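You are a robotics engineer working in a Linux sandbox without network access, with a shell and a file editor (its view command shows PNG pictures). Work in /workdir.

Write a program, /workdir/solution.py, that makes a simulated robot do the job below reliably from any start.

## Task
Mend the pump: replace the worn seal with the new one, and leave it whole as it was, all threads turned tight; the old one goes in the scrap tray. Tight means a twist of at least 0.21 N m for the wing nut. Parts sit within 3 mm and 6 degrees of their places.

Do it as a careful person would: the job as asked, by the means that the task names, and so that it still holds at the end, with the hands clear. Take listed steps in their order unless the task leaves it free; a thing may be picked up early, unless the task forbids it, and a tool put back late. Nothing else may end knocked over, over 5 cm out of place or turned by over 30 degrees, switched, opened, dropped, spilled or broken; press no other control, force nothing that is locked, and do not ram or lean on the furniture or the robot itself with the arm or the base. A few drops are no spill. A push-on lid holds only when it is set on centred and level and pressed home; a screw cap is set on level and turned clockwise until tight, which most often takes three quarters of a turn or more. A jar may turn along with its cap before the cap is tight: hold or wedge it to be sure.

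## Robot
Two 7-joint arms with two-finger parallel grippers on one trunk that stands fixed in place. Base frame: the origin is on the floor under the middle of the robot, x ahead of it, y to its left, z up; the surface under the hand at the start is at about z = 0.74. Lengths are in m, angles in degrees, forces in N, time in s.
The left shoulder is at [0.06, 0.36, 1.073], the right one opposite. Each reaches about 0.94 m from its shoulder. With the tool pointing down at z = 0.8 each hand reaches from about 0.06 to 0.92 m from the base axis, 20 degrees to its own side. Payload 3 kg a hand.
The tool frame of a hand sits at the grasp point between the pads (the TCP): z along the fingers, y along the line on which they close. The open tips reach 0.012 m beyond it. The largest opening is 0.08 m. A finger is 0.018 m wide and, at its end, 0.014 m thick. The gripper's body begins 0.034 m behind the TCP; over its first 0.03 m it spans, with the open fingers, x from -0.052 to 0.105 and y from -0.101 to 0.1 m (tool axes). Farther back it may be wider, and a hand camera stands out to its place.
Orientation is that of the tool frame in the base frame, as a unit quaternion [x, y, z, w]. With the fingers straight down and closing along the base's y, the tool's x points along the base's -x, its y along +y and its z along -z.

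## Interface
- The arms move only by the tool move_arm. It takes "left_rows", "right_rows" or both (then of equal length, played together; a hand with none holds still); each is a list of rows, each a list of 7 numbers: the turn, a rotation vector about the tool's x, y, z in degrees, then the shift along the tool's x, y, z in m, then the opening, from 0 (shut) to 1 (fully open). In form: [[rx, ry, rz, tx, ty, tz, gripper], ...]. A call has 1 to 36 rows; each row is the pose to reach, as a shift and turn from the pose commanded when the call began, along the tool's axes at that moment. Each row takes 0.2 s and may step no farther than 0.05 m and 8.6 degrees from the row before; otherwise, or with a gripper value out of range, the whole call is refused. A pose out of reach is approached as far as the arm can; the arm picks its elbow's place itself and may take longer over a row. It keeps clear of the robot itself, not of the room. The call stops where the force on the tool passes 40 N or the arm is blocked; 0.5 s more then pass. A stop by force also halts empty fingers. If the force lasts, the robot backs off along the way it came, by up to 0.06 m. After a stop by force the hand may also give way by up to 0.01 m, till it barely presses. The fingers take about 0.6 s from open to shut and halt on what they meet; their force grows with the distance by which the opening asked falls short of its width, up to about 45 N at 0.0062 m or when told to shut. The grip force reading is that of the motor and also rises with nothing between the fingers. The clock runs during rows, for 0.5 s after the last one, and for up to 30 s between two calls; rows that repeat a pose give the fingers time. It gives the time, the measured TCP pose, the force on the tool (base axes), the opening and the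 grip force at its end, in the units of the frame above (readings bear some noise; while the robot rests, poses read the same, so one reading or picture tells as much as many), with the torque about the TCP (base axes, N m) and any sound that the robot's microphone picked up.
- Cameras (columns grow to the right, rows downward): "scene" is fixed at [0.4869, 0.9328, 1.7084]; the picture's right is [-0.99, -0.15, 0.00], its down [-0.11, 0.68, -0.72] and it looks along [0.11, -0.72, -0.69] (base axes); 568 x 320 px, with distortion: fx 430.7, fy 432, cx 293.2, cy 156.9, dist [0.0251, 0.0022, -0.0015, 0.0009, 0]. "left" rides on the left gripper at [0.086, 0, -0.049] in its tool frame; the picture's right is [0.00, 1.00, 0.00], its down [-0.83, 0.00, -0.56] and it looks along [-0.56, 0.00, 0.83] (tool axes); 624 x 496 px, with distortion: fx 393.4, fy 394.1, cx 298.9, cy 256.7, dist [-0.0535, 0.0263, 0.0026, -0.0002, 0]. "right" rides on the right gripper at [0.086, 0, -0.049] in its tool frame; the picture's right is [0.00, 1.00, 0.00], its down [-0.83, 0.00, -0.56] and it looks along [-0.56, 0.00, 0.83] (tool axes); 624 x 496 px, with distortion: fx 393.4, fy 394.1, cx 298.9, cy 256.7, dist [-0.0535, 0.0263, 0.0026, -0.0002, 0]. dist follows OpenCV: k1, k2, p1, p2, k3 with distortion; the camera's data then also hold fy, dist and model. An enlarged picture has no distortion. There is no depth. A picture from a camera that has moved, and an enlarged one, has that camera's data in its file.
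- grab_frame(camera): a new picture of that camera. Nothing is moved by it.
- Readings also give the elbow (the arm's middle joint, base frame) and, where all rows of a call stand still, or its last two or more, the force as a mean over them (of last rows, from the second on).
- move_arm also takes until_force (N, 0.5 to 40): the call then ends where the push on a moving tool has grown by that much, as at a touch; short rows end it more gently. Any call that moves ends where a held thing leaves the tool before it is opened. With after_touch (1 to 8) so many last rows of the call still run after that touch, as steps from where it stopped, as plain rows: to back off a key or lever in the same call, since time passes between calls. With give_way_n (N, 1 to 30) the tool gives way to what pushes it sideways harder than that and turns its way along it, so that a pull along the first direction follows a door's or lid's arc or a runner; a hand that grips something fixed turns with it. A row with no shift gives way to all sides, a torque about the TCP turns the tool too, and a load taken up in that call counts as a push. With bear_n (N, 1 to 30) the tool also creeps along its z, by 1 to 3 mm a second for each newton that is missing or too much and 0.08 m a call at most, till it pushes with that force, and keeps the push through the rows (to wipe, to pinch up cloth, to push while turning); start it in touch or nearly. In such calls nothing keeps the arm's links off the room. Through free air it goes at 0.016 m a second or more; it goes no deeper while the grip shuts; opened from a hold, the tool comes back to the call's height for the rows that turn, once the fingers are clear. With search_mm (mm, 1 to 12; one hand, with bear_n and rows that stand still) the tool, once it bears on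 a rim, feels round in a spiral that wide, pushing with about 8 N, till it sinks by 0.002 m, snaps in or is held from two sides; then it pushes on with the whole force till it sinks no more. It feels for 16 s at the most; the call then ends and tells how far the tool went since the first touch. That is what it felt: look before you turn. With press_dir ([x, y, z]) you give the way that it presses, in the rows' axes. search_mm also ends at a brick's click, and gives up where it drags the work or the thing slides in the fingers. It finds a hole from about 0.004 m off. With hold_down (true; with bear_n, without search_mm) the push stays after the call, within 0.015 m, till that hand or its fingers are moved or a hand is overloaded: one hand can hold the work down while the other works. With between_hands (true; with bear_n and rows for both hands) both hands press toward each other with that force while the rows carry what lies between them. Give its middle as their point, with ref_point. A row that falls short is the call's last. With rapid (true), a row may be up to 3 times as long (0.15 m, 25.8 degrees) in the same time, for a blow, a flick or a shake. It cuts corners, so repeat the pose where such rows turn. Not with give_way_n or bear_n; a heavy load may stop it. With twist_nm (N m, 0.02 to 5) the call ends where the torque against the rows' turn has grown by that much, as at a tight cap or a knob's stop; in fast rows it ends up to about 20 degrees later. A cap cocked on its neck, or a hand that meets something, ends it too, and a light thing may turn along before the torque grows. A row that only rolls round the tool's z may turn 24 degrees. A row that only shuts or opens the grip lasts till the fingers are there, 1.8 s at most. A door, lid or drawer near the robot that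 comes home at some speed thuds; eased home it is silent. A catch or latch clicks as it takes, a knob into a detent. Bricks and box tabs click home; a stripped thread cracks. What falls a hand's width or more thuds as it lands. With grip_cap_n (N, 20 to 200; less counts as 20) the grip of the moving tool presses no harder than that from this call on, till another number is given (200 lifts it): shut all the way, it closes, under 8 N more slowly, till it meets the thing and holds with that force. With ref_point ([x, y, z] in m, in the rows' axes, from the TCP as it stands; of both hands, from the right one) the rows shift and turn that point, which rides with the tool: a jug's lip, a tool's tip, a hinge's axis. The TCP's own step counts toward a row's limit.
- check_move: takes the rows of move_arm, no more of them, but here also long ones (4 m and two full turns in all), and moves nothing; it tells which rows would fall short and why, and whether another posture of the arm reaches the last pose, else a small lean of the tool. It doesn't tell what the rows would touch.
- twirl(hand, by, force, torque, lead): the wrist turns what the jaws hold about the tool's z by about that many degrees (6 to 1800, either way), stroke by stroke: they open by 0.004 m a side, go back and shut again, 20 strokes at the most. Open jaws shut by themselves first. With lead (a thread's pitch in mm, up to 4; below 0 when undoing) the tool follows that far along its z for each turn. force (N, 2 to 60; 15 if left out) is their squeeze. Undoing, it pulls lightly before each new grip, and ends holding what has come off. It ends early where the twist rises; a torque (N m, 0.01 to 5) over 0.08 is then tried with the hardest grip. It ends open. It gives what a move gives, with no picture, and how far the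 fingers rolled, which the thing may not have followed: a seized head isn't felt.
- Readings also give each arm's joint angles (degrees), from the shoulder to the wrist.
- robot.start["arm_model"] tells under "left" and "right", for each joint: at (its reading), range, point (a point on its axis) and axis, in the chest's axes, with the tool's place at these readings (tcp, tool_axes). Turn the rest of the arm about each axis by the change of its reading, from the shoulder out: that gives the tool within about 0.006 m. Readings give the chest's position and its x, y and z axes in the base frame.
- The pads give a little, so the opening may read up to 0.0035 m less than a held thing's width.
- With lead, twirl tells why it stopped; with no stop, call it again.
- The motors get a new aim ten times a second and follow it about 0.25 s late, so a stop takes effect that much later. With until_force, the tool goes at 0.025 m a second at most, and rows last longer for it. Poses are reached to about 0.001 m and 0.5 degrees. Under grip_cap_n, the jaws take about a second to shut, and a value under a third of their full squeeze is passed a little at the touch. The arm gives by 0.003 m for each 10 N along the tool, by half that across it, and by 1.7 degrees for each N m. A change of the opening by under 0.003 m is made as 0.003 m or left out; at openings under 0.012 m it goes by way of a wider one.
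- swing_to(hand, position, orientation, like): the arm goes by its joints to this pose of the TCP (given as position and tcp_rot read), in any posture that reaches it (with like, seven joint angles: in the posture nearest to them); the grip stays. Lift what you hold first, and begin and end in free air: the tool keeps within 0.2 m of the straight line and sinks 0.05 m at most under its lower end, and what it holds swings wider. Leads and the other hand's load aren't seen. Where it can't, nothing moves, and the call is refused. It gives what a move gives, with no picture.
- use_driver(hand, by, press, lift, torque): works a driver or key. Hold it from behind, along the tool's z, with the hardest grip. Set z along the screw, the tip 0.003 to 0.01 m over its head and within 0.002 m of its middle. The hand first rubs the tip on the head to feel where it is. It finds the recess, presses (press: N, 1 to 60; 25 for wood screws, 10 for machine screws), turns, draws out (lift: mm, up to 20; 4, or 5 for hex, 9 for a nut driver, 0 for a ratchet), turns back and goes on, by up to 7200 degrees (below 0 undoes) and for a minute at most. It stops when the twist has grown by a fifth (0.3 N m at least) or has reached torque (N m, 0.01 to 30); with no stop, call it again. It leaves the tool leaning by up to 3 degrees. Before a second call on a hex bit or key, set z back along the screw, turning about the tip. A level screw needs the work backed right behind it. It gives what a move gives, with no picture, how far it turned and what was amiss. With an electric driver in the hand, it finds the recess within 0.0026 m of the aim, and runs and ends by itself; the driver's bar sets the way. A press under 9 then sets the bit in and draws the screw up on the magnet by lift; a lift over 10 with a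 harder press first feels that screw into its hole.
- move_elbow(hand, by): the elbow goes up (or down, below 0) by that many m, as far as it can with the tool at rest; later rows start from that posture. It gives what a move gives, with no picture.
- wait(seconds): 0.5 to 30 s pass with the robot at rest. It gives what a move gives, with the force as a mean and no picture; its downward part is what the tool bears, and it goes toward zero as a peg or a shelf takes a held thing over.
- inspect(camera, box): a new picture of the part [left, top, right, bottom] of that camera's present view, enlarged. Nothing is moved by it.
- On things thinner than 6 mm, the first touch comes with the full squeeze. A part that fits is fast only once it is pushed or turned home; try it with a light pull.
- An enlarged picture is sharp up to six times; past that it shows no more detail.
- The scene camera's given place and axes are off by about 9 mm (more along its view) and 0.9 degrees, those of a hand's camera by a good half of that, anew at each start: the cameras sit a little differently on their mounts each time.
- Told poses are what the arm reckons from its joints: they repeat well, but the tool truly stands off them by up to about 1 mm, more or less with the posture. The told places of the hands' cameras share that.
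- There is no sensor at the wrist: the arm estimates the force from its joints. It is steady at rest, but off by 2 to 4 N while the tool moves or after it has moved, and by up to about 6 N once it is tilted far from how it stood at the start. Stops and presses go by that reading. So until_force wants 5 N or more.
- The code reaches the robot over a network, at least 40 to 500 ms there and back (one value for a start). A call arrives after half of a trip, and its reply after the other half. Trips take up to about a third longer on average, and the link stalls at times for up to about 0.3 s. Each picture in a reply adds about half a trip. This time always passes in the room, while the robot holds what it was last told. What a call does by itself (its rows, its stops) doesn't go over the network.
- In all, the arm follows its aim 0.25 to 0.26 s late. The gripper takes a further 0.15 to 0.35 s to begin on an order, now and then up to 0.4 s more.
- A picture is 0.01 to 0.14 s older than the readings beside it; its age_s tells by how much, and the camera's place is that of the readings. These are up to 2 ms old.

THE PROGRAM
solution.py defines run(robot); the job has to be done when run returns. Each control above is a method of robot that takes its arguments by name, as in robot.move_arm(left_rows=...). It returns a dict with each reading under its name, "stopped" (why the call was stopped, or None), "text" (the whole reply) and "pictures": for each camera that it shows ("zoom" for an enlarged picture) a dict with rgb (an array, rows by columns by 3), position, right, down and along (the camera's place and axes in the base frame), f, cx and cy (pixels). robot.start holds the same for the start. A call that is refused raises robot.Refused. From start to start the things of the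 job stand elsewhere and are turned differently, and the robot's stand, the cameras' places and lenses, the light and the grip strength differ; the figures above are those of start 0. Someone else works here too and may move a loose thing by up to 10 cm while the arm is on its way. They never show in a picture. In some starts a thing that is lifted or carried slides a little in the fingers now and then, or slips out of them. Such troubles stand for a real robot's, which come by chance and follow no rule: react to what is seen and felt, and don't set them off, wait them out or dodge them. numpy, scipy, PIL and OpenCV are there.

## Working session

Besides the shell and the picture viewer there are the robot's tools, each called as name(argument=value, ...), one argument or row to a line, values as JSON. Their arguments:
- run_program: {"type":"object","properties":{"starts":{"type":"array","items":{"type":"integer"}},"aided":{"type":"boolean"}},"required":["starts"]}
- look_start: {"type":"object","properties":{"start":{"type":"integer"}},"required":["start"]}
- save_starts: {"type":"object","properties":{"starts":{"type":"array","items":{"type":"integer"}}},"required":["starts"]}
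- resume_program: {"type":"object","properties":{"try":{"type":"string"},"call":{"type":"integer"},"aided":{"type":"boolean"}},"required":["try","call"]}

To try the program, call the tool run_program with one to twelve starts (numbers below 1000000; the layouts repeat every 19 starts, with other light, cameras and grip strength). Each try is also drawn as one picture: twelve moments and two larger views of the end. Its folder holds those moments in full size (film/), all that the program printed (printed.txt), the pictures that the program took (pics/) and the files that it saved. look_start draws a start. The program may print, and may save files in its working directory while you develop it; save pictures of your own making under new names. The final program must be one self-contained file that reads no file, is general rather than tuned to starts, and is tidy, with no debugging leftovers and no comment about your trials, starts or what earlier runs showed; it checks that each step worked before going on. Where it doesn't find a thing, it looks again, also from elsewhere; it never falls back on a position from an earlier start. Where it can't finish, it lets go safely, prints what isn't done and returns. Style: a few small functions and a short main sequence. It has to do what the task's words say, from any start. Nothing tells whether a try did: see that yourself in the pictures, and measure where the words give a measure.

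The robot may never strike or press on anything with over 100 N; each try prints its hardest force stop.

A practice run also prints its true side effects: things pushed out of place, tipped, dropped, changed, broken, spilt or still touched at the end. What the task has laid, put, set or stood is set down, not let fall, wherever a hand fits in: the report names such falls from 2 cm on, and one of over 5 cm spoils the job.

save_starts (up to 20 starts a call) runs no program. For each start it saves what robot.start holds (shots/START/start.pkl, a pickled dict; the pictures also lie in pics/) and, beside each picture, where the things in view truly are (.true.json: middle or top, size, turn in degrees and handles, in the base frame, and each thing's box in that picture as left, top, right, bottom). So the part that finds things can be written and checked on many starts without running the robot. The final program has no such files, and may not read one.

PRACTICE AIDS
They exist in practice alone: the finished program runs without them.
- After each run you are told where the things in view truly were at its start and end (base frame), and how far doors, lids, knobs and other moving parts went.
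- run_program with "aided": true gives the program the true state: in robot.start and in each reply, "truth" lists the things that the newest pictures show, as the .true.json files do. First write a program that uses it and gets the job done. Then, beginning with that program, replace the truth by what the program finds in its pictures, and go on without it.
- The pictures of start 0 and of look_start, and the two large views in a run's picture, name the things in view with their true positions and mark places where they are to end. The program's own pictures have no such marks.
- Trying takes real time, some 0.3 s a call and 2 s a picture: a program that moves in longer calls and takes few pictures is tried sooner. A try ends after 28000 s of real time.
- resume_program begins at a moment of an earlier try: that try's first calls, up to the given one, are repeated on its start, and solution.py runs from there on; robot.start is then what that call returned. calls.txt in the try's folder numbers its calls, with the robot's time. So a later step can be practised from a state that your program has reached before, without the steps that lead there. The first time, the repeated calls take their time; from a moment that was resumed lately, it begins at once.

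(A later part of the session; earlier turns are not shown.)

```bash
cd /workdir/dev; cat p2_arm.py
```

```text
# Moving. An aim is x, y, z of the TCP, the tool's lean about x and y, and its yaw.

DOWN = frame(turn=(0, 180, 0))
TIP = 0.0125
LEANS = range(-30, 51, 10)  # about the line on which the fingers close; above 0 the camera goes up
PALM = Shape([np.vstack([box((-22, 22), (-100, 100), (-34,)), box((-33, 33), (-102, 102), (-50, -100))]),
              box((-52, -25), (-18, 18), (-34, -80)), box((68, 105), (-18, 18), (-34, -75)),
              box((30, 70), (-6, 6), (-55, -90)), lathe((55, -100), (65, -260), sides=8)], spacing=8)
FINGER = Shape([np.vstack([box((-9, 9), (0, 14), (12,)), box((-10, 10), (0, 20.5), (-12,))]),
                np.vstack([box((-10, 10), (7, 20.5), (-12,)), box((-11, 11), (12, 26.5), (-34,))])], spacing=3)


def tool_pose(aim):
    return frame(aim[:3], (aim[3], aim[4], 0)) @ upright(yaw=aim[5]) @ DOWN


def aim_of(pose, near):
    """The aim for a tool pose, with the yaw that is nearest to a given one."""
    axis = np.cross((0, 0, -1), pose[:3, 2])
    lean = axis / (np.linalg.norm(axis) + 1e-12) * np.degrees(np.arccos(np.clip(-pose[2, 2], -1, 1)))
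    yaw = yaw_of(frame(turn=-lean) @ pose @ DOWN)
    return np.array([*pose[:3, 3], *lean[:2], near + (yaw - near + 180) % 360 - 180])


def leaning(yaw, lean):
    return upright(yaw=yaw) @ frame(turn=(0, lean, 0)) @ DOWN


def dip(lean):
    """How far the fingers reach below the TCP."""
    return TIP * np.cos(np.radians(lean)) + 0.009 * abs(np.sin(np.radians(lean)))


def shifted(aim, x=0.0, y=0.0, z=0.0, yaw=0.0):
    return np.asarray(aim) + (x, y, z, 0, 0, yaw)


def backed(aim, distance):
    return shifted(aim, *(-distance * tool_pose(aim)[:3, 2]))


def line(start, end, step=0.04, turn=7.0):
    """Evenly spaced aims after start, up to end."""
    change = end - start
    count = max(np.linalg.norm(change[:3]) / step, (np.linalg.norm(change[3:5]) + abs(change[5])) / turn, 1)
    return list(np.linspace(start, end, int(np.ceil(count - 1e-6)) + 1)[1:])


class Arm:
    def __init__(self, robot, side):
        self.robot, self.side, self.reply = robot, side, robot.start
        self.sign = 1 if side == 'left' else -1
        self.aim, self.opening = aim_of(self.pose(), 0), 0.08
        self.home = np.array([0.36, 0.42 * self.sign, 1.08, 0, 0, 0])
        self.shoulder = robot.start['chest position'] + np.array(robot.start['arm_model'][side]['point'][1])
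        self.lens, self.mount = View(robot.start['pictures'][side]), np.eye(4)
        self.lens.told = between(self.pose(), self.lens.told)
        self.load, self.hold, self.least_gap = None, None, 0.0

    def read(self, what):
        return np.array(self.reply[f'{self.side}_{what}'], float)

    def pose(self):
        return frame(self.read('position'), Rotation.from_quat(self.read('tcp_rot')).as_rotvec(degrees=True))

    def aim_for(self, pose):
        return aim_of(pose, -60 * self.sign)

    def reaches(self, aim):
        """Whether the wrist can turn so far, and the upper arm and forearm span the way to it."""
        axis = tool_pose(aim)[:3, 2]
        way = aim[:3] - 0.207 * axis - self.shoulder
        span = np.hypot(way @ axis, np.linalg.norm(np.cross(way, axis)) - 0.088)
        return 0.25 < span < 0.709 and -200 <= aim[5] * self.sign <= 80

    def pieces(self, aim, opening):
        tool = tool_pose(aim)
        pieces = [Thing('palm', PALM, pose=tool)]
        if self.load:
            pieces.append(replace(self.load, pose=tool @ self.hold))
        return pieces + [Thing('finger', FINGER, pose=tool @ upright(yaw=turn) @ upright(y=opening / 2))
                         for turn in (0, 180)]

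    def call(self, control, **arguments):
        """Use a control that moves the arm. Tells whether it ran to its end, and checks that the load is still held."""
        try:
            self.reply = getattr(self.robot, control)(**arguments)
        except self.robot.Refused as refusal:
            self.aim = self.aim_for(self.pose())
            raise Trouble(f'the {self.side} arm refused a move: {refusal}') from None
        if self.reply['stopped']:
            self.aim = self.aim_for(self.pose())
        if self.load and self.opening == 0 and self.read('finger_gap') < self.least_gap:
            thing = self.load
            thing.pose = self.pose() @ self.hold
            self.let_go(thing)
            raise Trouble(f'the {thing.name} left the fingers')
        return not self.reply['stopped']

    def rows(self, steps):
        """Pairs of aim and opening, as the robot takes them."""
        rows, turn = [], np.zeros(3)
        for aim, opening in steps:
            change = between(tool_pose(self.aim), tool_pose(aim))
            before, turn = turn, turn_of(change)
            if np.linalg.norm(turn - before) > 180:
                turn -= 360 * turn / np.linalg.norm(turn)
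            rows.append([float(value) for value in (*turn, *change[:3, 3], min(1, opening / 0.08))])
        return {f'{self.side}_rows': rows}

    def gets_to(self, aim):
        """Whether the robot's own check lets the hand come down on an aim."""
        steps = [(each, self.opening) for each in (*line(self.aim, backed(aim, HOVER), 0.2, 45), aim)]
        return not self.robot.check_move(**self.rows(steps)).get(f'{self.side} hand would fall short')

    def play(self, steps, **guards):
        """Go through pairs of aim and opening. Tells whether the arm got to the end of them."""
        for first in range(0, len(steps), 36):
            rows = self.rows(steps[first:first + 36])
            self.aim, self.opening = steps[first:first + 36][-1]
            if not self.call('move_arm', **rows, **guards):
                return False
        return True

    def move(self, *aims, opening=None, step=0.04, turn=7.0, **guards):
        opening = self.opening if opening is None else opening
        aims = [self.aim, *map(np.array, aims)]
        path = [aim for start, end in zip(aims, aims[1:]) for aim in line(start, end, step, turn)]
        return self.play([(aim, opening) for aim in path + aims[-1:]], **guards)

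    def go(self, *aims, **how):
        """Move through free air, and check that the hand arrives."""
        if not self.move(*aims, **how) or np.linalg.norm(self.read('position') - self.aim[:3]) > 0.006:
            self.aim = self.aim_for(self.pose())
            raise Trouble(f'the {self.side} hand did not get to its aim: {self.reply["stopped"] or "out of reach"}')

    def settle(self, aim, like=None):
        """Go to an aim, and be rid of the drift that stops leave in the commanded pose. Joint angles may be given."""
        self.go(aim)
        turn = Rotation.from_matrix(tool_pose(aim)[:3, :3]).as_quat()
        self.call('swing_to', hand=self.side, position=aim[:3].tolist(), orientation=turn.tolist(),
                  like=list(like or self.reply[f'{self.side}_joint angles']))

    def lower(self, aim, force=8):
        """Move slowly to an aim. Tells whether the way was free; a touch counts when it is felt twice."""
        return any(self.move(aim, step=0.003, until_force=force) for _ in range(2))

    def grip(self, opening):
        self.play([(self.aim, opening)] * 2)
        return float(self.read('finger_gap'))

    def let_go(self, thing):
        self.load = None
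        self.grip(max(self.read('finger_gap'), thing.width) + thing.play)
        self.move(backed(self.aim, HOVER))

    def look(self, point=None, radius=None, blockers=()):
        """An enlarged picture of a ball around a point, or of all that the camera sees."""
        size = np.array(self.lens.log.shape[1::-1])
        middle = half = size / 2
        if point is not None:
            point = carry(np.linalg.inv(self.pose()), point)
            self.lens.mount = self.mount
            distance = np.linalg.norm(point - self.lens.eye())
            half = half * np.clip(1.15 * self.lens.f * radius / distance / half[1], 1 / 6, 1)
            middle = np.clip(self.lens.project(point), half, size - half)
        corners = [int(value) for value in (*(middle - half), *(middle + half))]
        picture = self.robot.inspect(camera=self.side, box=corners)['pictures']['zoom']
        _, *own = self.pieces(self.aim_for(self.pose()), self.read('finger_gap'))
        view = View(picture, self.mount, [*blockers, *own])
        view.told[:3, 3] = (self.pose() @ self.lens.told)[:3, 3]
        return view

    def check_hold(self):
        """See how the load sits: it may have turned as the fingers shut, or slid in them since."""
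        thing, tool = self.load, self.pose()
        view = self.look(carry(tool @ self.hold, thing.shape.middle), thing.shape.radius + 0.006)
        view.told = between(tool, view.told)
        view.blockers = [replace(finger, pose=between(tool, finger.pose)) for finger in view.blockers[-2:]]
        slides = box((0,), np.linspace(-0.001, 0.001, 5), np.linspace(-0.002, 0.008, 21))
        seen, hold = refine(view, thing, best_pose(view, thing.shape, [self.hold], slides, 0.0005)[1], (1, 2))
        if seen < SEEN - 0.07:
            raise Trouble(f'the {thing.name} sits askew in the fingers')
        self.hold = hold
```

```bash
cd /workdir/dev; cat p3_bench.py
```

```text
# The bench: where things are, and where a hand has room

class Bench:
    def __init__(self, robot):
        self.left, self.right = Arm(robot, 'left'), Arm(robot, 'right')
        self.things = make_things()
        self.pump = self.things['pump']
        self.height, self.wood, self.views, self.misses = 0.74, None, [], []

    def partner(self, arm):
        return self.right if arm is self.left else self.left

    def others(self, *but):
        but = (*but, self.left.load, self.right.load)
        return [thing for thing in self.things.values() if thing.pose is not None and thing not in but]

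    def seat(self, part):
        return self.pump.pose @ part.seat

    def on_pump(self, part):
        """Whether a part is on its shaft or stud, at whatever height."""
        offset = between(self.seat(part), part.pose)
        return np.linalg.norm(offset[:2, 3]) < 0.004 and offset[2, 3] > -0.004 and tilt_of(offset) < 20

    def stands(self, thing):
        return tilt_of(thing.pose) < 1 and abs(thing.pose[2, 3] - self.height) < 0.001

    def room(self, arm, aim, opening, *but):
        """The least distance from a hand and its load to the things, and from its body to the bench."""
        least = min(0.02, carry(tool_pose(aim), PALM.corners)[:, 2].min() - self.height)
        for a, b in product(arm.pieces(aim, opening), self.others(*but)):
            if b.distance(a.middle) - a.shape.radius < least and a.distance(b.middle) - b.shape.radius < least:
                least = min(least, *(d.distance(carry(c.pose, c.shape.skin)).min() for c, d in ((a, b), (b, a))))
        return least

    def raised(self, arm, aim, opening):
        """An aim, raised till the hand and its load pass over all things."""
        lift = 0
        for a, b in product(arm.pieces(aim, opening), self.others()):
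            if np.linalg.norm((a.middle - b.middle)[:2]) < a.shape.radius + b.shape.radius + 0.02:
                for c, d, way in ((a, b, 0.4), (b, a, -0.4)):
                    points = carry(between(d.pose, c.pose), c.shape.skin)
                    lift = max(lift, 0.4 * d.shape.passage(points, way * d.pose[2:3, :3], 0.01).max())
        return shifted(aim, z=lift)

    def travel(self, arm, aim, opening=None):
        """Go to an aim over whatever is in the way: an empty hand high, a load low and gently."""
        other = self.partner(arm)
        if aim is not arm.home and np.abs(other.aim - other.home).max() > 0.01:
            self.travel(other, other.home)
        if aim is not arm.home and not arm.load and abs(arm.read('joint angles')[2]) > 45:
            self.travel(arm, arm.home)  # the upper arm has twisted by and by
            arm.settle(arm.home, arm.robot.start[f'{arm.side}_joint angles'])
        gap = max(arm.read('finger_gap'), opening or 0)
        path = np.array([arm.aim, *line(arm.aim, aim, 0.025 if arm.load else 0.04)])
        path[:, 2] = self.height + arm.load.grip + 0.025 if arm.load else np.maximum(path[:, 2], self.height + 0.08)
        heights = np.pad([self.raised(arm, place, gap)[2] for place in path], 1, mode='edge')
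        path[:, 2] = np.max([heights[:-2], heights[1:-1], heights[2:]], axis=0)
        arm.go(*path, aim, opening=opening, step=0.025 if arm.load else 0.048)

    def sight(self, arm, thing, span=0.008):
        """Whether a thing shows near where it is thought to be. If so, its pose is brought up to date."""
        seen, pose = spot(arm.look(thing.middle, thing.shape.radius + span, self.others(thing)), thing, span)
        if seen > SEEN:
            thing.pose = pose
        return seen > SEEN


# Looking for a thing that has fallen or was moved

def resting_places(bench, thing, span):
    """Where within span a thing may have come to rest, on the bench or on other things, the nearest first."""
    level = (*thing.pose[:2, 3], bench.height) + grid(span, 0.006)
    places = [level]
    for other in bench.others(thing):
        near = level[np.linalg.norm((level - other.middle)[:, :2], axis=1) < other.shape.radius]
        for top in other.shape.tops:
            above = near + (0, 0, other.pose[2, 3] + top - bench.height)
            places.append(above[other.distance(above - (0, 0, 0.001)) < 0])
    places = np.vstack(places)
    for other in bench.others(thing):
        places = places[other.distance(places + (0, 0, 0.004)) > 0.002]
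    if thing.seat is not None:
        places = np.vstack([places, carry(bench.seat(thing), box((0,), (0,), np.arange(0, 0.04, 0.003)))])
    return places[np.argsort(np.linalg.norm((places - thing.middle)[:, :2], axis=1))]


def lookout(bench, arm, thing, yaw, height):
    """Bring a hand to where its camera looks at a thing from one side, or as near to that as it gets."""
    aim = np.array([*carry(upright(*thing.middle[:2], bench.height, yaw), (0.05 - height / 2, 0, height)), 0, 0, yaw])
    while not arm.reaches(aim) or bench.room(arm, aim, 0.08) < 0.02:
        aim[:3] += 0.05 * (arm.home[:3] - aim[:3])
    bench.travel(arm, aim, 0.08)


def scan(bench, arm, thing, span, askew):
    """Look closely at each spot in view that is not bare wood. Gives the likeliest finds with their pictures."""
    shape, others, finds = thing.shape, bench.others(thing), []
    view, places, step = arm.look(blockers=others), resting_places(bench, thing, span), shape.radius / 14
    big = shape.radius > 0.04
    places = places[view.tinted(replace(thing, pose=np.eye(4)), bench.wood, places) if big
                    else view.busy(places + shape.middle)]
    places = places[view.shows(places[:, None] + ring(0.007, shape.middle[2] * 2, sides=4)).sum(axis=1) > 1]
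    while len(places):
        near = np.linalg.norm(places - places[0], axis=1) < 0.04
        middle, tile, places = places[near].mean(axis=0), places[near], places[~near]
        view = arm.look(middle + shape.middle, 0.03 + shape.radius, others)
        shifts = (tile[:, None] - middle + grid(0.0022, step)).reshape(-1, 3)
        _, pose = best_pose(view, shape, [frame(middle) @ pose for pose in thing.attitudes(askew)], shifts, step)
        pose = fit([view], shape, fit([view], shape, pose, 1.5 * step), step, (0, 1, 3, 4, 5))
        finds.append((view.agreement(shape, pose), replace(thing, pose=pose), view))
    return [find[1:] for find in sorted(finds, key=lambda find: -find[0])[:4] if find[0] > SEEN - 0.05]


def confirm(bench, arm, thing, find, view, yaw):
    """Check a find from another side, also for which end is up. If it holds, the thing gets its pose."""
    lookout(bench, arm, find, yaw, 0.19)
    views = [view, arm.look(find.middle, find.shape.radius + 0.015, bench.others(thing))]
    ends = [find.pose, find.pose @ frame((0, 0, 2 * find.shape.middle[2]), (180, 0, 0))]
    fits = [replace(find, pose=triangulate(views, replace(find, pose=pose), 0.012, find.shape.radius / 12, range(6)))
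            for pose in ends[:1 if find.symmetry else 2]]
    find = max(fits, key=lambda each: agreement(views, each))
    if (agreement(views, find) < SEEN or min(agreement([each], find) for each in views) < SEEN - 0.1
            or thing.tint and not any(each.tinted(find, bench.wood) for each in views)
            or any(other.shape is find.shape and other.distance(find.middle) < 0.004 for other in bench.others(thing))):
        return False
    level = tilt_of(find.pose) < 8 and abs(find.pose[2, 3] - bench.height) < 0.002
    thing.pose = upright(*find.pose[:2, 3], bench.height, yaw_of(find.pose)) if level else find.pose
    return True


def hunt(bench, thing):
    """Look for a thing from all sides: near where it was last, then farther off, then for it lying askew."""
    arm = bench.left if thing.pose[1, 3] > -0.1 else bench.right
    yaws = list(arm.sign * np.array([0, -90, 75, -180]))
    for (span, askew), yaw in product(((0.12, False), (0.35, False), (0.15, True)), yaws):
        lookout(bench, arm, thing, yaw, 0.25)
        sides = sorted(yaws, key=lambda each: abs(each - yaw))[1:3]
        for (find, view), side in product(scan(bench, arm, thing, span, askew), sides):
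            if confirm(bench, arm, thing, find, view, side):
                return
    raise Lost(f'the {thing.name} is nowhere to be seen')


# Picking up and setting down

def cheapest(bench, choices, *but):
    """Of choices of cost, arm, aim and opening, the cheapest that is in reach, has room and has not failed before."""
    fine, least = [], np.inf
    for cost, arm, aim, opening in sorted(choices, key=lambda choice: choice[0]):
        if cost < least and arm.reaches(aim) and arm.reaches(backed(aim, HOVER)):
            rooms = np.array([bench.room(arm, backed(aim, back), opening, *but) for back in (0, 0.01, 0.03, HOVER)])
            cost += 4000 * np.maximum(0, 0.012 - rooms).sum()
            cost += 100 * sum(np.all(np.abs(aim - miss) < (0.01, 0.01, 0.01, 5, 5, 25)) for miss in bench.misses)
            if rooms.min() > 0.001 and cost < least and arm.gets_to(aim):
                fine, least = [arm, aim, opening], cost
    return fine


def rest_cost(pose):
    """How bad it is to let go of a thing in a pose: it should stand, or tip onto its foot, or else lie on its side."""
    return 3 * tilt_of(pose) if tilt_of(pose) < 35 else 150 + abs(tilt_of(pose) - 90)


def grasps(thing):
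    """Tool poses at which the fingers can shut on a thing, each with its cost and the opening that it needs."""
    tilt, yaw, corners = tilt_of(thing.pose), yaw_of(thing.pose), carry(thing.pose, thing.shape.corners)
    lying = 40 < tilt < 140
    if lying:
        yaw = np.degrees(np.arctan2(thing.pose[1, 2], thing.pose[0, 2]))
    if tilt < 40:
        tips = carry(thing.pose, (0, 0, thing.grip - 0.008)) - (0, 0, TIP - 0.008)
    else:
        tips = (*thing.middle[:2], corners[:, 2].min() + 0.002)
    for turn, lean in product(range(0, 360, 15), LEANS):
        tool = frame(tips) @ upright(z=dip(lean)) @ leaning(yaw + turn, lean)
        hold, (x, y, z) = between(tool, thing.pose), carry(np.linalg.inv(tool), corners).T
        cost = 40 * (lean != 0) + min(rest_cost(leaning(0, then) @ hold) for then in LEANS[1:-1])
        cost += 2 * tilt_of(hold @ DOWN) * (tilt < 40) + 200 * (turn % 180 > 0) * (lying or thing.shape is NUT)
        yield cost, tool, 2 * np.abs(y[(z < TIP) & (np.abs(x) < 0.015)]).max(initial=thing.width / 2) + 0.009


def choose_grasp(bench, thing, first):
    """An arm, the first if it can, with an aim and opening at which it sees a thing and takes it best."""
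    choices, top = [], thing.middle + ring(0.006, thing.shape.middle[2], sides=4)
    for arm, (cost, tool, opening) in product((first, bench.partner(first)), grasps(thing)):
        aim, eye = arm.aim_for(tool), carry(tool, arm.lens.eye() - (0, 0, HOVER))
        if arm.reaches(aim) and opening < 0.08 and all(other.hides(top, eye).sum() < 2 for other in bench.others(thing)):
            choices.append((cost + abs(aim[5] + 20 * arm.sign) / 10 + 150 * (arm is not first), arm, aim, opening))
    choice = cheapest(bench, choices, thing)
    if not choice:
        raise Trouble(f'no hand can get at the {thing.name}')
    return choice


def take(bench, thing, arm, aim, opening):
    """Look at a thing from just short of an aim, and shut the fingers on it. Tells whether they hold it as usual."""
    hold = between(tool_pose(aim), thing.pose)
    bench.misses.append(aim)
    bench.travel(arm, backed(aim, HOVER), opening)
    if not bench.sight(arm, thing):
        raise Trouble(f'the {thing.name} is not where it was')
    aim = aim_of(thing.pose @ np.linalg.inv(hold), aim[5])
    arm.settle(backed(aim, 0.022))
    gap = arm.grip(0) if arm.lower(aim) or arm.aim[2] < aim[2] + 0.002 else 0
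    usual = abs(gap - thing.width) < 0.002
    if not usual and (gap < 0.0015 or bench.on_pump(thing)):
        arm.let_go(thing)
        raise Trouble(f'the fingers missed the {thing.name}')
    arm.load, arm.hold, arm.least_gap = thing, hold, 0.6 * min(gap, thing.width)
    bench.misses.clear()
    return usual


def free_places(bench, arm, then):
    """Places on bare bench with room all round and in an arm's reach: first the near ones with a free way there."""
    shape, places = arm.load.shape, bench.pump.pose[:3, 3] + grid(0.3, 0.02)
    for other in bench.others():
        tall = max(*other.shape.tops, *shape.tops) > 0.04
        places = places[other.distance(places + (0, 0, 0.003)) > (0.085 if tall else 0.035) + shape.radius]
    costs = np.linalg.norm(places[:, :2] - arm.aim[:2] + (0.1, 0), axis=1)
    for other in bench.others(bench.pump):
        ways = np.linspace(arm.aim[:2], places[:, :2], 20) - other.middle[:2]
        costs += 0.1 * (np.linalg.norm(ways, axis=2).min(axis=0) < min(other.shape.radius, 0.07) + shape.radius)
    for place in places[np.argsort(costs)]:
        rim = place + ring(shape.radius + 0.02, 0)
        tints = (sample(view.log, view.project(rim)) - bench.wood for view in bench.views if view.shows(rim).all())
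        reached = (then.reaches(np.array([*place + spare, 0, 0, 0])) for spare in ((0.03, 0, 0.015), (-0.04, 0, 0.1)))
        if all(reached) and any(np.quantile(np.ptp(tint, axis=1), 0.9) < 0.3 for tint in tints):
            yield place


def landings(arm):
    """Aims at which a load rests at the origin, each with its cost."""
    for lean in LEANS:
        held = leaning(0, lean) @ arm.hold
        lowest = min(carry(held, arm.load.shape.corners)[:, 2].min(), -dip(lean) - 0.001)
        for turn in range(-180, 81, 20):
            tool = upright(yaw=turn * arm.sign) @ upright(-held[0, 3], -held[1, 3], -lowest) @ leaning(0, lean)
            yield rest_cost(held) + abs(turn + 20) / 10, arm.aim_for(tool)


def set_down(bench, arm, places, *but):
    """Carry a load to the first of some places that the hand can get to, leave it there and see how it rests."""
    thing, options = arm.load, list(landings(arm))
    opening = arm.read('finger_gap') + thing.play
    for place in places:
        choice = cheapest(bench, [(cost, arm, shifted(aim, *place), opening) for cost, aim in options], *but)
        if choice:
            break
    else:
        raise Trouble(f'there is no place for the {thing.name}')
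    aim = choice[1]
    bench.travel(arm, shifted(aim, z=0.018))
    landed = arm.lower(shifted(aim, z=-0.0005), 14 if thing.shape is COVER else 7)
    pose = arm.pose() @ arm.hold
    thing.pose = upright(*pose[:2, 3], place[2], yaw_of(pose))
    landed = tilt_of(pose) < 8 and (landed or arm.aim[2] < aim[2] + 0.005)
    arm.let_go(thing)
    if not (landed and bench.sight(arm, thing)):
        hunt(bench, thing)


def park(bench, arm, then):
    set_down(bench, arm, free_places(bench, arm, then))


def pick(bench, thing, first):
    """Lift a thing from wherever it is. Gives the arm, and whether it holds the thing squarely."""
    arm, aim, opening = choose_grasp(bench, thing, first)
    square = take(bench, thing, arm, aim, opening) and bench.stands(thing) and np.abs(aim[3:5]).max() < 1
    arm.go(backed(arm.aim, 0.025), step=0.015)
    return arm, square


def fetch(bench, arm, thing, squarely=True):
    """Get a thing into a hand. If it has toppled, or is hard to get at, it is first stood on bare bench."""
    for _ in range(8):
        taker, square = pick(bench, thing, arm)
        if taker is arm and (square or not squarely):
            return
        park(bench, taker, arm)
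    raise Trouble(f'the {thing.name} cannot be taken as needed')
```

```bash
cd /workdir/dev; cat p4_job.py; cat p9_log.py; cat inj.py
```

```text
# Getting to know the bench

def find_pump(bench):
    left, pump = bench.left, replace(bench.pump, shape=WHOLE_PUMP, symmetry=90, pose=upright(0.65, 0.1, bench.height))
    for x, y in ((0.38, 0.3), (0.38, 0.0), (0.54, 0.1)):
        bench.travel(left, np.array([x, y, 1.1, 0, 0, 0]))
        bench.views.insert(0, left.look())
    bench.wood = np.median(bench.views[0].log, axis=(0, 1))
    for view in bench.views:
        score, pose = search(view, pump, 0.35, bench.wood)
        if score > 0.33:
            return replace(pump, pose=pose)
    raise Lost('the pump is nowhere to be seen')


def feel_height(left, pump):
    """The height of the bench, from a touch on the top of the pump."""
    top = np.array([*carry(pump.pose, (0, 0, max(pump.shape.tops) + TIP)), 0, 0, 20])
    left.go(shifted(top, z=0.012), opening=0.022)
    if left.lower(shifted(top, z=-0.015), 5):
        raise Trouble('the top of the pump cannot be felt')
    height = left.read('position')[2] - TIP - max(pump.shape.tops)
    left.go(shifted(top, z=0.05))
    return height


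def calibrate_left(bench, pump):
    """Fit the pump's pose and the left camera's mount to pictures of the pump from all round."""
    left, views = bench.left, []
    for x, y, z, yaw in ((-0.06, -0.13, 0.32, 0), (-0.06, 0.13, 0.32, 0), (-0.03, 0.03, 0.2, 70), (-0.04, 0, 0.2, 0),
                         (0, -0.03, 0.2, -80), (0, 0, 0.21, -170), (0, 0, 0.16, -110), (0, 0, 0.16, 20)):
        left.move([*(pump.pose[:3, 3] + (x, y, z)), 0, 0, yaw])
        views.append(left.look(pump.middle, 0.2 if z > 0.3 else 0.09))
    pump.pose = triangulate(views, pump, 0.025, 0.004, (0, 1, 5), calibrate=True)
    pump.pose = max((pump.pose @ upright(yaw=turn) for turn in range(0, 360, 90)),
                    key=lambda pose: agreement(views, replace(pump, pose=pose)))
    pump.pose[2, 3] = bench.height = feel_height(left, pump)
    pump.pose = triangulate(views, pump, 0.025, 0.004, (0, 1, 5), calibrate=True)
    if agreement(views, pump) < 0.45:
        raise Trouble('the pictures do not show the pump clearly')
    bench.views += views[:2]
    for each in (left, *bench.views):
        each.mount = views[0].mount


def calibrate_right(bench, pump):
    views = []
    for x, y, yaw in ((-0.05, -0.17, 80), (-0.14, -0.1, 50), (-0.14, -0.1, 15)):
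        bench.travel(bench.right, np.array([*(pump.pose[:3, 3] + (x, y, 0.22)), 0, 0, yaw]))
        views.append(bench.right.look(pump.middle, 0.11))
    triangulate(views, pump, 0.025, 0.004, (), calibrate=True)
    bench.right.mount = views[0].mount


def survey(bench):
    pump = find_pump(bench)
    calibrate_left(bench, pump)
    bench.pump.pose = pump.pose
    for part in bench.things.values():
        if part.seat is not None and part.name != 'new seal':
            part.pose = bench.seat(part)
    for name, ahead in (('leaflet', 0.15), ('tray', 0), ('new seal', 0)):
        thing = bench.things[name]
        thing.pose = upright(*pump.pose[:3, 3] + (ahead, 0, 0))
        for view in bench.views:
            view.blockers = [*map(replace, bench.others(thing)), *view.blockers[-2:]]
        seen, pose = max((spot(view, thing, 0.33, bench.wood) for view in bench.views[:1] + bench.views[3:]),
                         key=lambda find: find[0])
        if seen > SEEN:
            thing.pose = pose
        else:
            hunt(bench, thing)
    calibrate_right(bench, pump)


# Taking the pump apart

def over(part, yaw, height=0.0):
    """The aim at which a part is gripped from straight above, or one that much higher."""
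    return np.array([*carry(part.pose, (0, 0, part.grip + height)), 0, 0, yaw])


def wing_yaw(nut, least):
    """The yaw, from the least one on, at which the fingers lie along a nut's wings."""
    return least + (yaw_of(nut.pose) - least) % 180


def seated(bench, part):
    """Whether the left camera shows a part at its place in the pump."""
    seat = bench.seat(part)
    part.pose = seat @ upright(yaw=yaw_of(between(seat, part.pose)))
    return bench.sight(bench.left, part, 0.004) and np.linalg.norm(part.pose[:3, 3] - seat[:3, 3]) < 0.002


def stroke_end(nut):
    """The higher yaw of a nut's strokes: there the fingers open past the casing's neck, not against it."""
    outward = np.degrees(np.arctan2(nut.seat[1, 3], nut.seat[0, 3]))
    return np.clip((outward + 60) % 180 - 60, -20, 80)


def stroke(start, yaw):
    """Steps that turn a nut to a yaw and follow its thread."""
    end = shifted(start, z=PITCH * (yaw - start[5]) / 360, yaw=yaw - start[5])
    return [(aim, 0) for aim in line(start, end, turn=22.5)]


def regrip(start, yaw, gap):
    """Steps that let go of a nut, swing back over its wings and shut on it again at another yaw."""
    end = shifted(start, yaw=yaw - start[5])
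    swing = [shifted(start, z=0.018), *line(shifted(start, z=0.018), shifted(end, z=0.018), turn=22.5)]
    return [(start, 0)] + [(aim, gap) for aim in (start, *swing, swing[-1], end, end)] + [(end, 0)]


def comes_along(arm, steps):
    """Run steps and then pull a little. Tells whether the hand rose, or what it holds is fast."""
    pulled = shifted(steps[-1][0], z=0.0045)
    if not arm.play(steps + [(pulled, 0)]):
        raise Trouble(f'the {arm.load.name} jams: {arm.reply["stopped"]}')
    return arm.read('position')[2] > pulled[2] - 0.0015


def unscrew(bench, nut):
    left, end, seat = bench.left, stroke_end(nut), bench.seat(nut)
    bench.travel(left, over(nut, wing_yaw(nut, end - 200), HOVER), nut.opening)
    bench.sight(left, nut)
    take(bench, nut, left, over(nut, wing_yaw(nut, end - 200)), nut.opening)
    steps = [(shifted(left.aim, *(seat[:2, 3] - left.aim[:2])), 0)]
    for _ in range(20):
        steps += stroke(steps[-1][0], end)
        if steps[-1][0][2] < seat[2, 3] + nut.grip + THREAD - 0.0005:
            left.play(steps)
        elif comes_along(left, steps):
            return
        steps = regrip(steps[-1][0], end - 180, nut.opening)
    left.let_go(nut)
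    raise Trouble(f'the {nut.name} does not come off')


def lift(bench, height):
    """Draw the left hand's load up its shaft or studs, till its foot is at a height over the bench."""
    left, part = bench.left, bench.left.load
    if not left.move(shifted(left.aim, z=bench.height + height + part.grip - left.aim[2]), step=0.004):
        left.let_go(part)
        raise Trouble(f'the {part.name} is stuck')


def pull_off(bench, part):
    take(bench, part, bench.left, over(part, -20), part.opening)
    lift(bench, 0.1)


def prise_off(bench, impeller):
    """Lift the impeller off the shaft's hexagon, and rock it till the seal that clings under it lets go."""
    left = bench.left
    seals = [seal for seal in bench.others() if seal.shape is SEAL and bench.on_pump(seal)]
    take(bench, impeller, left, over(impeller, -20), impeller.opening)
    for angle in (12, 14, 16):
        lift(bench, 0.084)
        pivot = upright(z=impeller.grip - 0.003)
        rocks = [tool_pose(left.aim) @ pivot @ frame(turn=(turn, 0, 0)) @ np.linalg.inv(pivot) for turn in (angle, -angle)]
        left.move(*map(left.aim_for, rocks), left.aim, turn=4)
        lift(bench, 0.103)
        if all(seated(bench, seal) for seal in seals):
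            return
    lift(bench, 0.064)
    left.let_go(impeller)
    raise Trouble('the seal does not let go of the impeller')


def remove(bench, part):
    """Get a part off the pump and onto the bench."""
    if bench.on_pump(part):
        {NUT: unscrew, IMPELLER: prise_off}.get(part.shape, pull_off)(bench, part)
        park(bench, bench.left, bench.left)
    elif bench.pump.distance(part.middle) < 0.03 + part.shape.radius:
        park(bench, pick(bench, part, bench.left)[0], bench.left)


def in_tray(tray, thing):
    return np.all(np.abs(carry(np.linalg.inv(tray.pose), thing.middle)) < (0.044, 0.033, 0.02))


def scrap(bench, seal):
    tray = bench.things['tray']
    if in_tray(tray, seal):
        return
    arm = bench.left if bench.left.reaches(np.array([*tray.middle + (0.02, 0, 0), 0, 0, 0])) else bench.right
    if bench.on_pump(seal):
        pull_off(bench, seal)
        if arm is bench.right:
            park(bench, bench.left, arm)
    if not arm.load:
        fetch(bench, arm, seal, squarely=False)
    set_down(bench, arm, carry(tray.pose, sorted(grid(0.015, 0.015) + (0, 0, 0.004), key=np.linalg.norm)), tray)
    if not bench.sight(arm, tray, 0.015):
        hunt(bench, tray)
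    if not in_tray(tray, seal):
        raise Trouble(f'the {seal.name} is not in the tray')


# Putting it together

def seating(bench, part, yaw):
    """The aim, as near to a yaw as the part allows, at which the left hand holds it on its seat."""
    aims = [bench.left.aim_for(bench.seat(part) @ upright(yaw=turn) @ np.linalg.inv(bench.left.hold))
            for turn in range(0, 360, {IMPELLER: 60, COVER: 360}.get(part.shape, 1))]
    return min(aims, key=lambda aim: abs(aim[5] - yaw))


def bring(bench, part, height, yaw=-20):
    """Fetch a part and hold it over its seat, its foot at a height over the bench. Gives the aim that seats it."""
    left = bench.left
    if bench.on_pump(part):
        remove(bench, part)
    fetch(bench, left, part)
    bench.travel(left, shifted(seating(bench, part, yaw), z=height - part.seat[2, 3]))
    left.check_hold()
    aim = seating(bench, part, yaw)
    left.settle(shifted(aim, z=height - part.seat[2, 3]))
    return aim


def leave(bench, part):
    """Let go of a part in the pump, and see that it sits at its place."""
    part.pose = bench.left.pose() @ bench.left.hold
    bench.left.let_go(part)
    if not seated(bench, part):
        raise Trouble(f'the {part.name} is not in its place')


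def slide_on(bench, part):
    left = bench.left
    aim = bring(bench, part, 0.101)
    left.lower(shifted(aim, z=-0.001), 14)
    if left.read('position')[2] > aim[2] + 0.005:
        raise Trouble(f'the {part.name} does not go home')
    leave(bench, part)


def press_on(bench, part):
    left = bench.left
    aim = bring(bench, part, 0.101)
    left.lower(aim, 10)
    for depth in np.arange(0.006, 0.022, 0.0015):
        if not left.move(shifted(aim, z=-depth), step=0.002) or left.reply.get('heard'):
            break
    if comes_along(left, [(aim, 0)]):
        raise Trouble(f'the {part.name} does not go home')
    left.move(aim)
    leave(bench, part)


def run_down(left, nut, steps, bottom):
    """Turn a nut stroke by stroke till the twist rises near the bottom of its thread, or twice in one stroke."""
    for _ in range(16):
        start, end = steps[-1][0], steps[-1][0][5]
        left.play(regrip(start, end + 180, nut.opening))
        steps = stroke(left.aim, end)
        if not left.play(steps, twist_nm=0.35):
            if steps[-1][0][2] < bottom or not left.play(stroke(left.aim, end), twist_nm=0.35):
                return


def tighten(bench, nut):
    """Take a nut by its wings and turn it till the twist is well over what is asked."""
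    left = bench.left
    for _ in range(3):
        aim = over(nut, wing_yaw(nut, -100), 0.009)
        left.settle(backed(aim, 0.02))
        left.lower(aim)
        left.grip(0)
        enough = max(0, left.read('wrist_torque')[2]) + TIGHT
        while left.aim[5] > -195 and left.read('wrist_torque')[2] < enough:
            left.move(shifted(left.aim, yaw=-5))
        tight = left.read('wrist_torque')[2] >= enough
        nut.pose = bench.seat(nut) @ upright(yaw=left.aim[5])
        left.let_go(nut)
        if tight and seated(bench, nut):
            return
    raise Trouble(f'the {nut.name} does not get tight')


def screw_on(bench, nut):
    left = bench.left
    home = bring(bench, nut, 0.098, stroke_end(nut))
    start = shifted(home, z=THREAD - 0.0002)
    left.lower(start, 10)
    steps = stroke(start, start[5] - 180)
    if comes_along(left, steps):
        raise Trouble(f'the {nut.name} does not take the thread')
    run_down(left, nut, steps, home[2] + 0.0005)
    leave(bench, nut)
    tighten(bench, nut)


# The job

def persist(step, bench, part):
    """Do a step. After a trouble put down what is held, look for the part and begin the step again."""
    for attempt in range(10):
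        try:
            for arm in (bench.left, bench.right):
                if arm.load:
                    park(bench, arm, bench.left)
            if attempt:
                hunt(bench, part)
            return step(bench, part)
        except Lost:
            raise
        except Trouble as trouble:
            print('Trying again:', trouble)
    raise Trouble(f'too many troubles with the {part.name}')


def withdraw(bench):
    """Put down whatever is still held, and take both hands away."""
    for arm in (bench.left, bench.right):
        with suppress(Trouble):
            if arm.load:
                park(bench, arm, arm)
        with suppress(Trouble):
            if arm.load:
                arm.lower(shifted(arm.aim, z=bench.height - arm.aim[2]))
                arm.let_go(arm.load)
        with suppress(Trouble):
            bench.travel(arm, arm.home)


NUTS = ['wing nut 1', 'wing nut 2', 'wing nut 3']
STEPS = [*((remove, name) for name in (*NUTS, 'casing', 'retainer', 'impeller')), (scrap, 'worn seal'),
         (slide_on, 'new seal'), (slide_on, 'impeller'), (press_on, 'retainer'), (slide_on, 'casing'),
         *((screw_on, name) for name in reversed(NUTS))]


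def run(robot):
    bench, steps = Bench(robot), list(STEPS)
    try:
        survey(bench)
        while steps:
            step, name = steps[0]
            persist(step, bench, bench.things[name])
            steps.pop(0)
        print('The pump is mended and the worn seal is in the tray.')
    except Trouble as trouble:
        print(f'Stopped because {trouble}. Not done:', '; '.join(f'{step.__name__} {name}' for step, name in steps))
    withdraw(bench)


# ---- development log, not part of the final program
np.set_printoptions(precision=4, suppress=True, linewidth=200)
import sys as _sys
_N = [0]
_print = print
_LOG = []
def print(*a, **k):
    if not _LOG: _LOG.append(open('log.txt', 'w'))
    _print(*a, **k, file=_LOG[0], flush=True)
    if not str(a[0]).startswith(' '): _print('%d' % _N[0], *a, **k)
import pickle as _pk
REPLAY = None
def _read(path):
    out = []
    with open(path + '/log.pkl', 'rb') as f:
        try:
            while True: out.append(_pk.load(f))
        except EOFError: return out
class _Tape:
    def __init__(self, robot):
        self.robot, self.Refused, self.out = robot, robot.Refused, open('log.pkl', 'wb')
        self.old = _read('/workdir/runs/' + REPLAY[0])[:REPLAY[1] + 1] if REPLAY else []
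        self.start = self.call('start', {})
    def call(self, name, k):
        if self.old:
            n0, k0, r = self.old.pop(0)
            if n0 != name: raise SystemExit('replay diverges at %d: %s vs %s' % (_N[0] + 1, n0, name))
            for key in k:
                if key.endswith('rows') and (np.shape(k[key]) != np.shape(k0.get(key)) or np.abs((np.array(k[key]) - k0[key]) * [1, 1, 1, 1000, 1000, 1000, 10]).max() > 0.3): print('  !! replay differs at', _N[0] + 1)
            r = {**r, 'pictures': {c: {**p, 'rgb': cv2.imdecode(p['rgb'], 1)} for c, p in r.get('pictures', {}).items()}}
        else:
            r = self.robot.start if name == 'start' else getattr(self.robot, name)(**k)
        _pk.dump((name, k, {**r, 'pictures': {c: {**p, 'rgb': cv2.imencode('.png', np.asarray(p['rgb']))[1]} for c, p in (r.get('pictures') or {}).items()}}), self.out); self.out.flush()
        return r
    def __getattr__(self, name): return lambda **k: self.call(name, k)
INJECT = {}
_RNG = []
def _inject(robot, k):
    """Open the fingers in the middle of a carry, as a stand-in for a slip."""
    f = _sys._getframe(2)
    while f and f.f_code.co_name != 'travel': f = f.f_back
    if not f or not f.f_locals['arm'].load: return None
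    arm = f.f_locals['arm']; name = arm.load.name.rstrip(' 123')
    if not _RNG: _RNG.append(np.random.default_rng(int(np.asarray(robot.start['pictures']['left']['rgb'])[::7, ::7].sum())))
    rng = _RNG[0]; key = arm.side + '_rows'; rows = [list(r) for r in k[key]]
    p, left = INJECT.get(name, (0, 0))
    if rng.random() >= p or left == 0 or len(rows) < 7: return None
    INJECT[name] = (p, left - 1)
    at = int(rng.integers(0, len(rows) - 4)); rows = rows[:at + 5]
    for row in rows[at:]: row[6] = (arm.load.width + 0.007) / 0.08
    r = robot.move_arm(**{key: rows}); _N[0] += 1
    print('inject %s at row %d of %d' % (arm.load.name, at, len(k[key])), np.round(r[arm.side + '_position'], 3), r.get('heard') or '')
    r = robot.move_arm(**{key: [[0, 0, 0, 0, 0, 0, 0]] * 2})
    return {**r, 'stopped': 'injected'}
class _Proxy:
    def __init__(self, robot): self.robot = _Tape(robot); self.start, self.Refused = self.robot.start, robot.Refused
    def move_arm(self, **k):
        r = _inject(self.robot, k) or self.robot.move_arm(**k); _N[0] += 1
        s = 'left' if 'left_rows' in k else 'right'; f = _sys._getframe(2); names = []
        while f and len(names) < 2:
            if f.f_code.co_name not in ('play', 'move', 'go', 'call', '<genexpr>'): names.append(f.f_code.co_name)
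            f = f.f_back
        q = Rotation.from_quat(r[s + '_tcp_rot']).as_matrix(); P = np.eye(4); P[:3, :3] = q
        print('  %d %.0fs %s %s n%d' % (_N[0], r['clock'], s[0], '<'.join(names), len(k[s + '_rows'])), np.array(r[s + '_position']), aim_of(P, -60 if s == 'left' else 60)[3:].round(1), 'F', r[s + '_wrist_force'], 'Tz', r[s + '_wrist_torque'][2], 'gap', r[s + '_finger_gap'], r.get('heard') or '', (r['stopped'] or '')[:110])
        return r
    def swing_to(self, **k):
        r = self.robot.swing_to(**k); _N[0] += 1
        print('  %d swing err' % _N[0], ((np.array(r[k['hand'] + '_position']) - k['position']) * 1000).round(1), r['stopped'] or '')
        return r
    def check_move(self, **k):
        r = self.robot.check_move(**k); _N[0] += 1
        bad = [r[key] for key in r if key.endswith('would fall short') and r[key]]
        if bad: print('  %d check_move' % _N[0], str(bad)[:150])
        return r
    def inspect(self, **k):
        r = self.robot.inspect(**k); _N[0] += 1
        _TRUTH['t'] = r.get('truth') or []
        return r
def _p(pose): return '%s yaw %.1f tilt %.0f' % (pose[:3, 3], yaw_of(pose), tilt_of(pose))
_spot = spot
def spot(view, thing, span, *a):
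    r = _spot(view, thing, span, *a)
    print('    %d spot %s span %.3f agree %.2f' % (_N[0], thing.name, span, r[0]), _p(r[1]), 'moved', ((r[1][:3, 3] - thing.pose[:3, 3]) * 1000).round(1), _T(thing.name, r[1]))
    return r
_tri = triangulate
def triangulate(views, thing, span, reach, free, calibrate=False):
    p = _tri(views, thing, span, reach, free, calibrate)
    print('    %d' % _N[0], 'calib' if calibrate else 'confirm ' + thing.name, _p(p), *(('mount', views[0].mount[:3, 3] * 1000, turn_of(views[0].mount)) if calibrate else ()), np.round([v.agreement(thing.shape, p) for v in views], 2), '' if calibrate else _T(thing.name, p))
    return p
_scan = scan
def scan(bench, arm, thing, span, askew):
    n = _N[0]; r = _scan(bench, arm, thing, span, askew)
    print('    %d scan %s span %.2f %s tiles %d:' % (_N[0], thing.name, span, 'askew' * askew, _N[0] - n - 1), *('%.2f %s;' % (v.agreement(f.shape, f.pose), _p(f.pose)) for f, v in r))
    return r
_hunt = hunt
def hunt(bench, thing):
    n = _N[0]; print('  %d hunt %s from' % (n, thing.name), _p(thing.pose)); _hunt(bench, thing)
    print('found %s' % thing.name, (thing.middle * 1000).round(), 'tilt %.0f' % tilt_of(thing.pose), 'in %d calls' % (_N[0] - n), _T(thing.name, thing.pose))
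_TRUTH = {}
_refine = refine
def refine(view, thing, pose, free):
    r = _refine(view, thing, pose, free)
    if free == (1, 2): print('    %d held %s agree %.2f' % (_N[0], thing.name, r[0]), _p(r[1]), _T(thing.name, _TRUTH['tool']))
    return r
_ch = Arm.check_hold
def _check_hold(self):
    _TRUTH['tool'] = self.pose(); h = self.hold; _ch(self); d = between(h, self.hold)
    print('    %d hold changed' % _N[0], (d[:3, 3] * 1000).round(2), 'yaw %.1f' % yaw_of(d))
Arm.check_hold = _check_hold
def _T(name, pose):
    c = [t for t in _TRUTH.get('t', []) if 'centre' in t and name.rstrip(' 123') in t['name'] and not (name == 'impeller' and 'retainer' in t['name'])]
    if not c: return ''
    t = min(c, key=lambda t: np.linalg.norm(t['centre'] - pose[:3, 3]))
    return 'TRUE %s yaw %s tilt %s' % (t['centre'], t.get('yaw'), t.get('tilt'))
_cg = choose_grasp
def choose_grasp(bench, thing, first):
    r = _cg(bench, thing, first)
    print('    %d grasp %s' % (_N[0], thing.name), _p(thing.pose), r[0].side, r[1], 'opening %.4f' % r[2])
    return r
_run = run
def run(robot):
    _run(_Proxy(robot))
INJECT = {'wing nut': (.25, 2), 'casing': (.3, 1), 'retainer': (.5, 2), 'impeller': (.4, 1), 'worn seal': (.6, 2), 'new seal': (.6, 2)}
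```

```bash
cd /workdir/dev; mkdir -p old/v41; cp p1_vision.py p2_arm.py p3_bench.py p4_job.py p9_log.py old/v41/; cat /tmp/ed.py; cat t_hard.py
```

```text
import sys
def sub(f, old, new):
    p = '/workdir/dev/' + f; s = open(p).read()
    assert s.count(old) == 1, (f, s.count(old), old[:80])
    open(p, 'w').write(s.replace(old, new))
from tape import *; globals().update(load())
import sys,time
R=Run(sys.argv[1]); b=R.bench; G['Arm'].gets_to=lambda s,a:True
rng=np.random.default_rng(0)
b.things['leaflet'].pose=upright(.9,.1,b.height); b.things['tray'].pose=upright(*b.pump.pose[:3,3]+(.06,-.25,0))
print(b.pump.pose[:3,3])
for name,casing in (('wing nut 1',1),('wing nut 1',0),('retainer',0),('worn seal',0)):
    for t in b.things.values():
        if t.seat is not None: t.pose=None
    th=b.things[name]; b.things['casing'].pose=b.seat(b.things['casing']) if casing else None
    th.pose=b.seat(th); P=resting_places(b,th,.13); r=np.linalg.norm(P[:,:2]-b.pump.pose[:2,3],axis=1)
    A=list(th.attitudes(False)); res=[]; t0=time.time()
    while len(res)<40:
        i=rng.integers(len(P))
        if r[i]>.125 or r[i]<.01: continue
        a=A[0] if rng.random()<.3 else A[rng.integers(len(A))]
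        th.pose=frame(P[i])@upright(yaw=rng.uniform(0,360))@a
        if min(o.distance(carry(th.pose,th.shape.skin)).min() for o in b.others(th))<-.0005: continue
        try: arm,aim,op=choose_grasp(b,th,b.left); ok=arm.side[0]
        except Trouble: ok='X'
        d=(P[i]-b.pump.pose[:3,3])*1000
        res.append((r[i],'%s%.0f@%.0f/z%.0f'%(ok,r[i]*1000,np.degrees(np.arctan2(d[1],d[0])),d[2]) if ok=='X' else ok))
    print(name,casing,'%.1fs'%((time.time()-t0)/40),*[x[1] for x in sorted(res)],flush=True)
```

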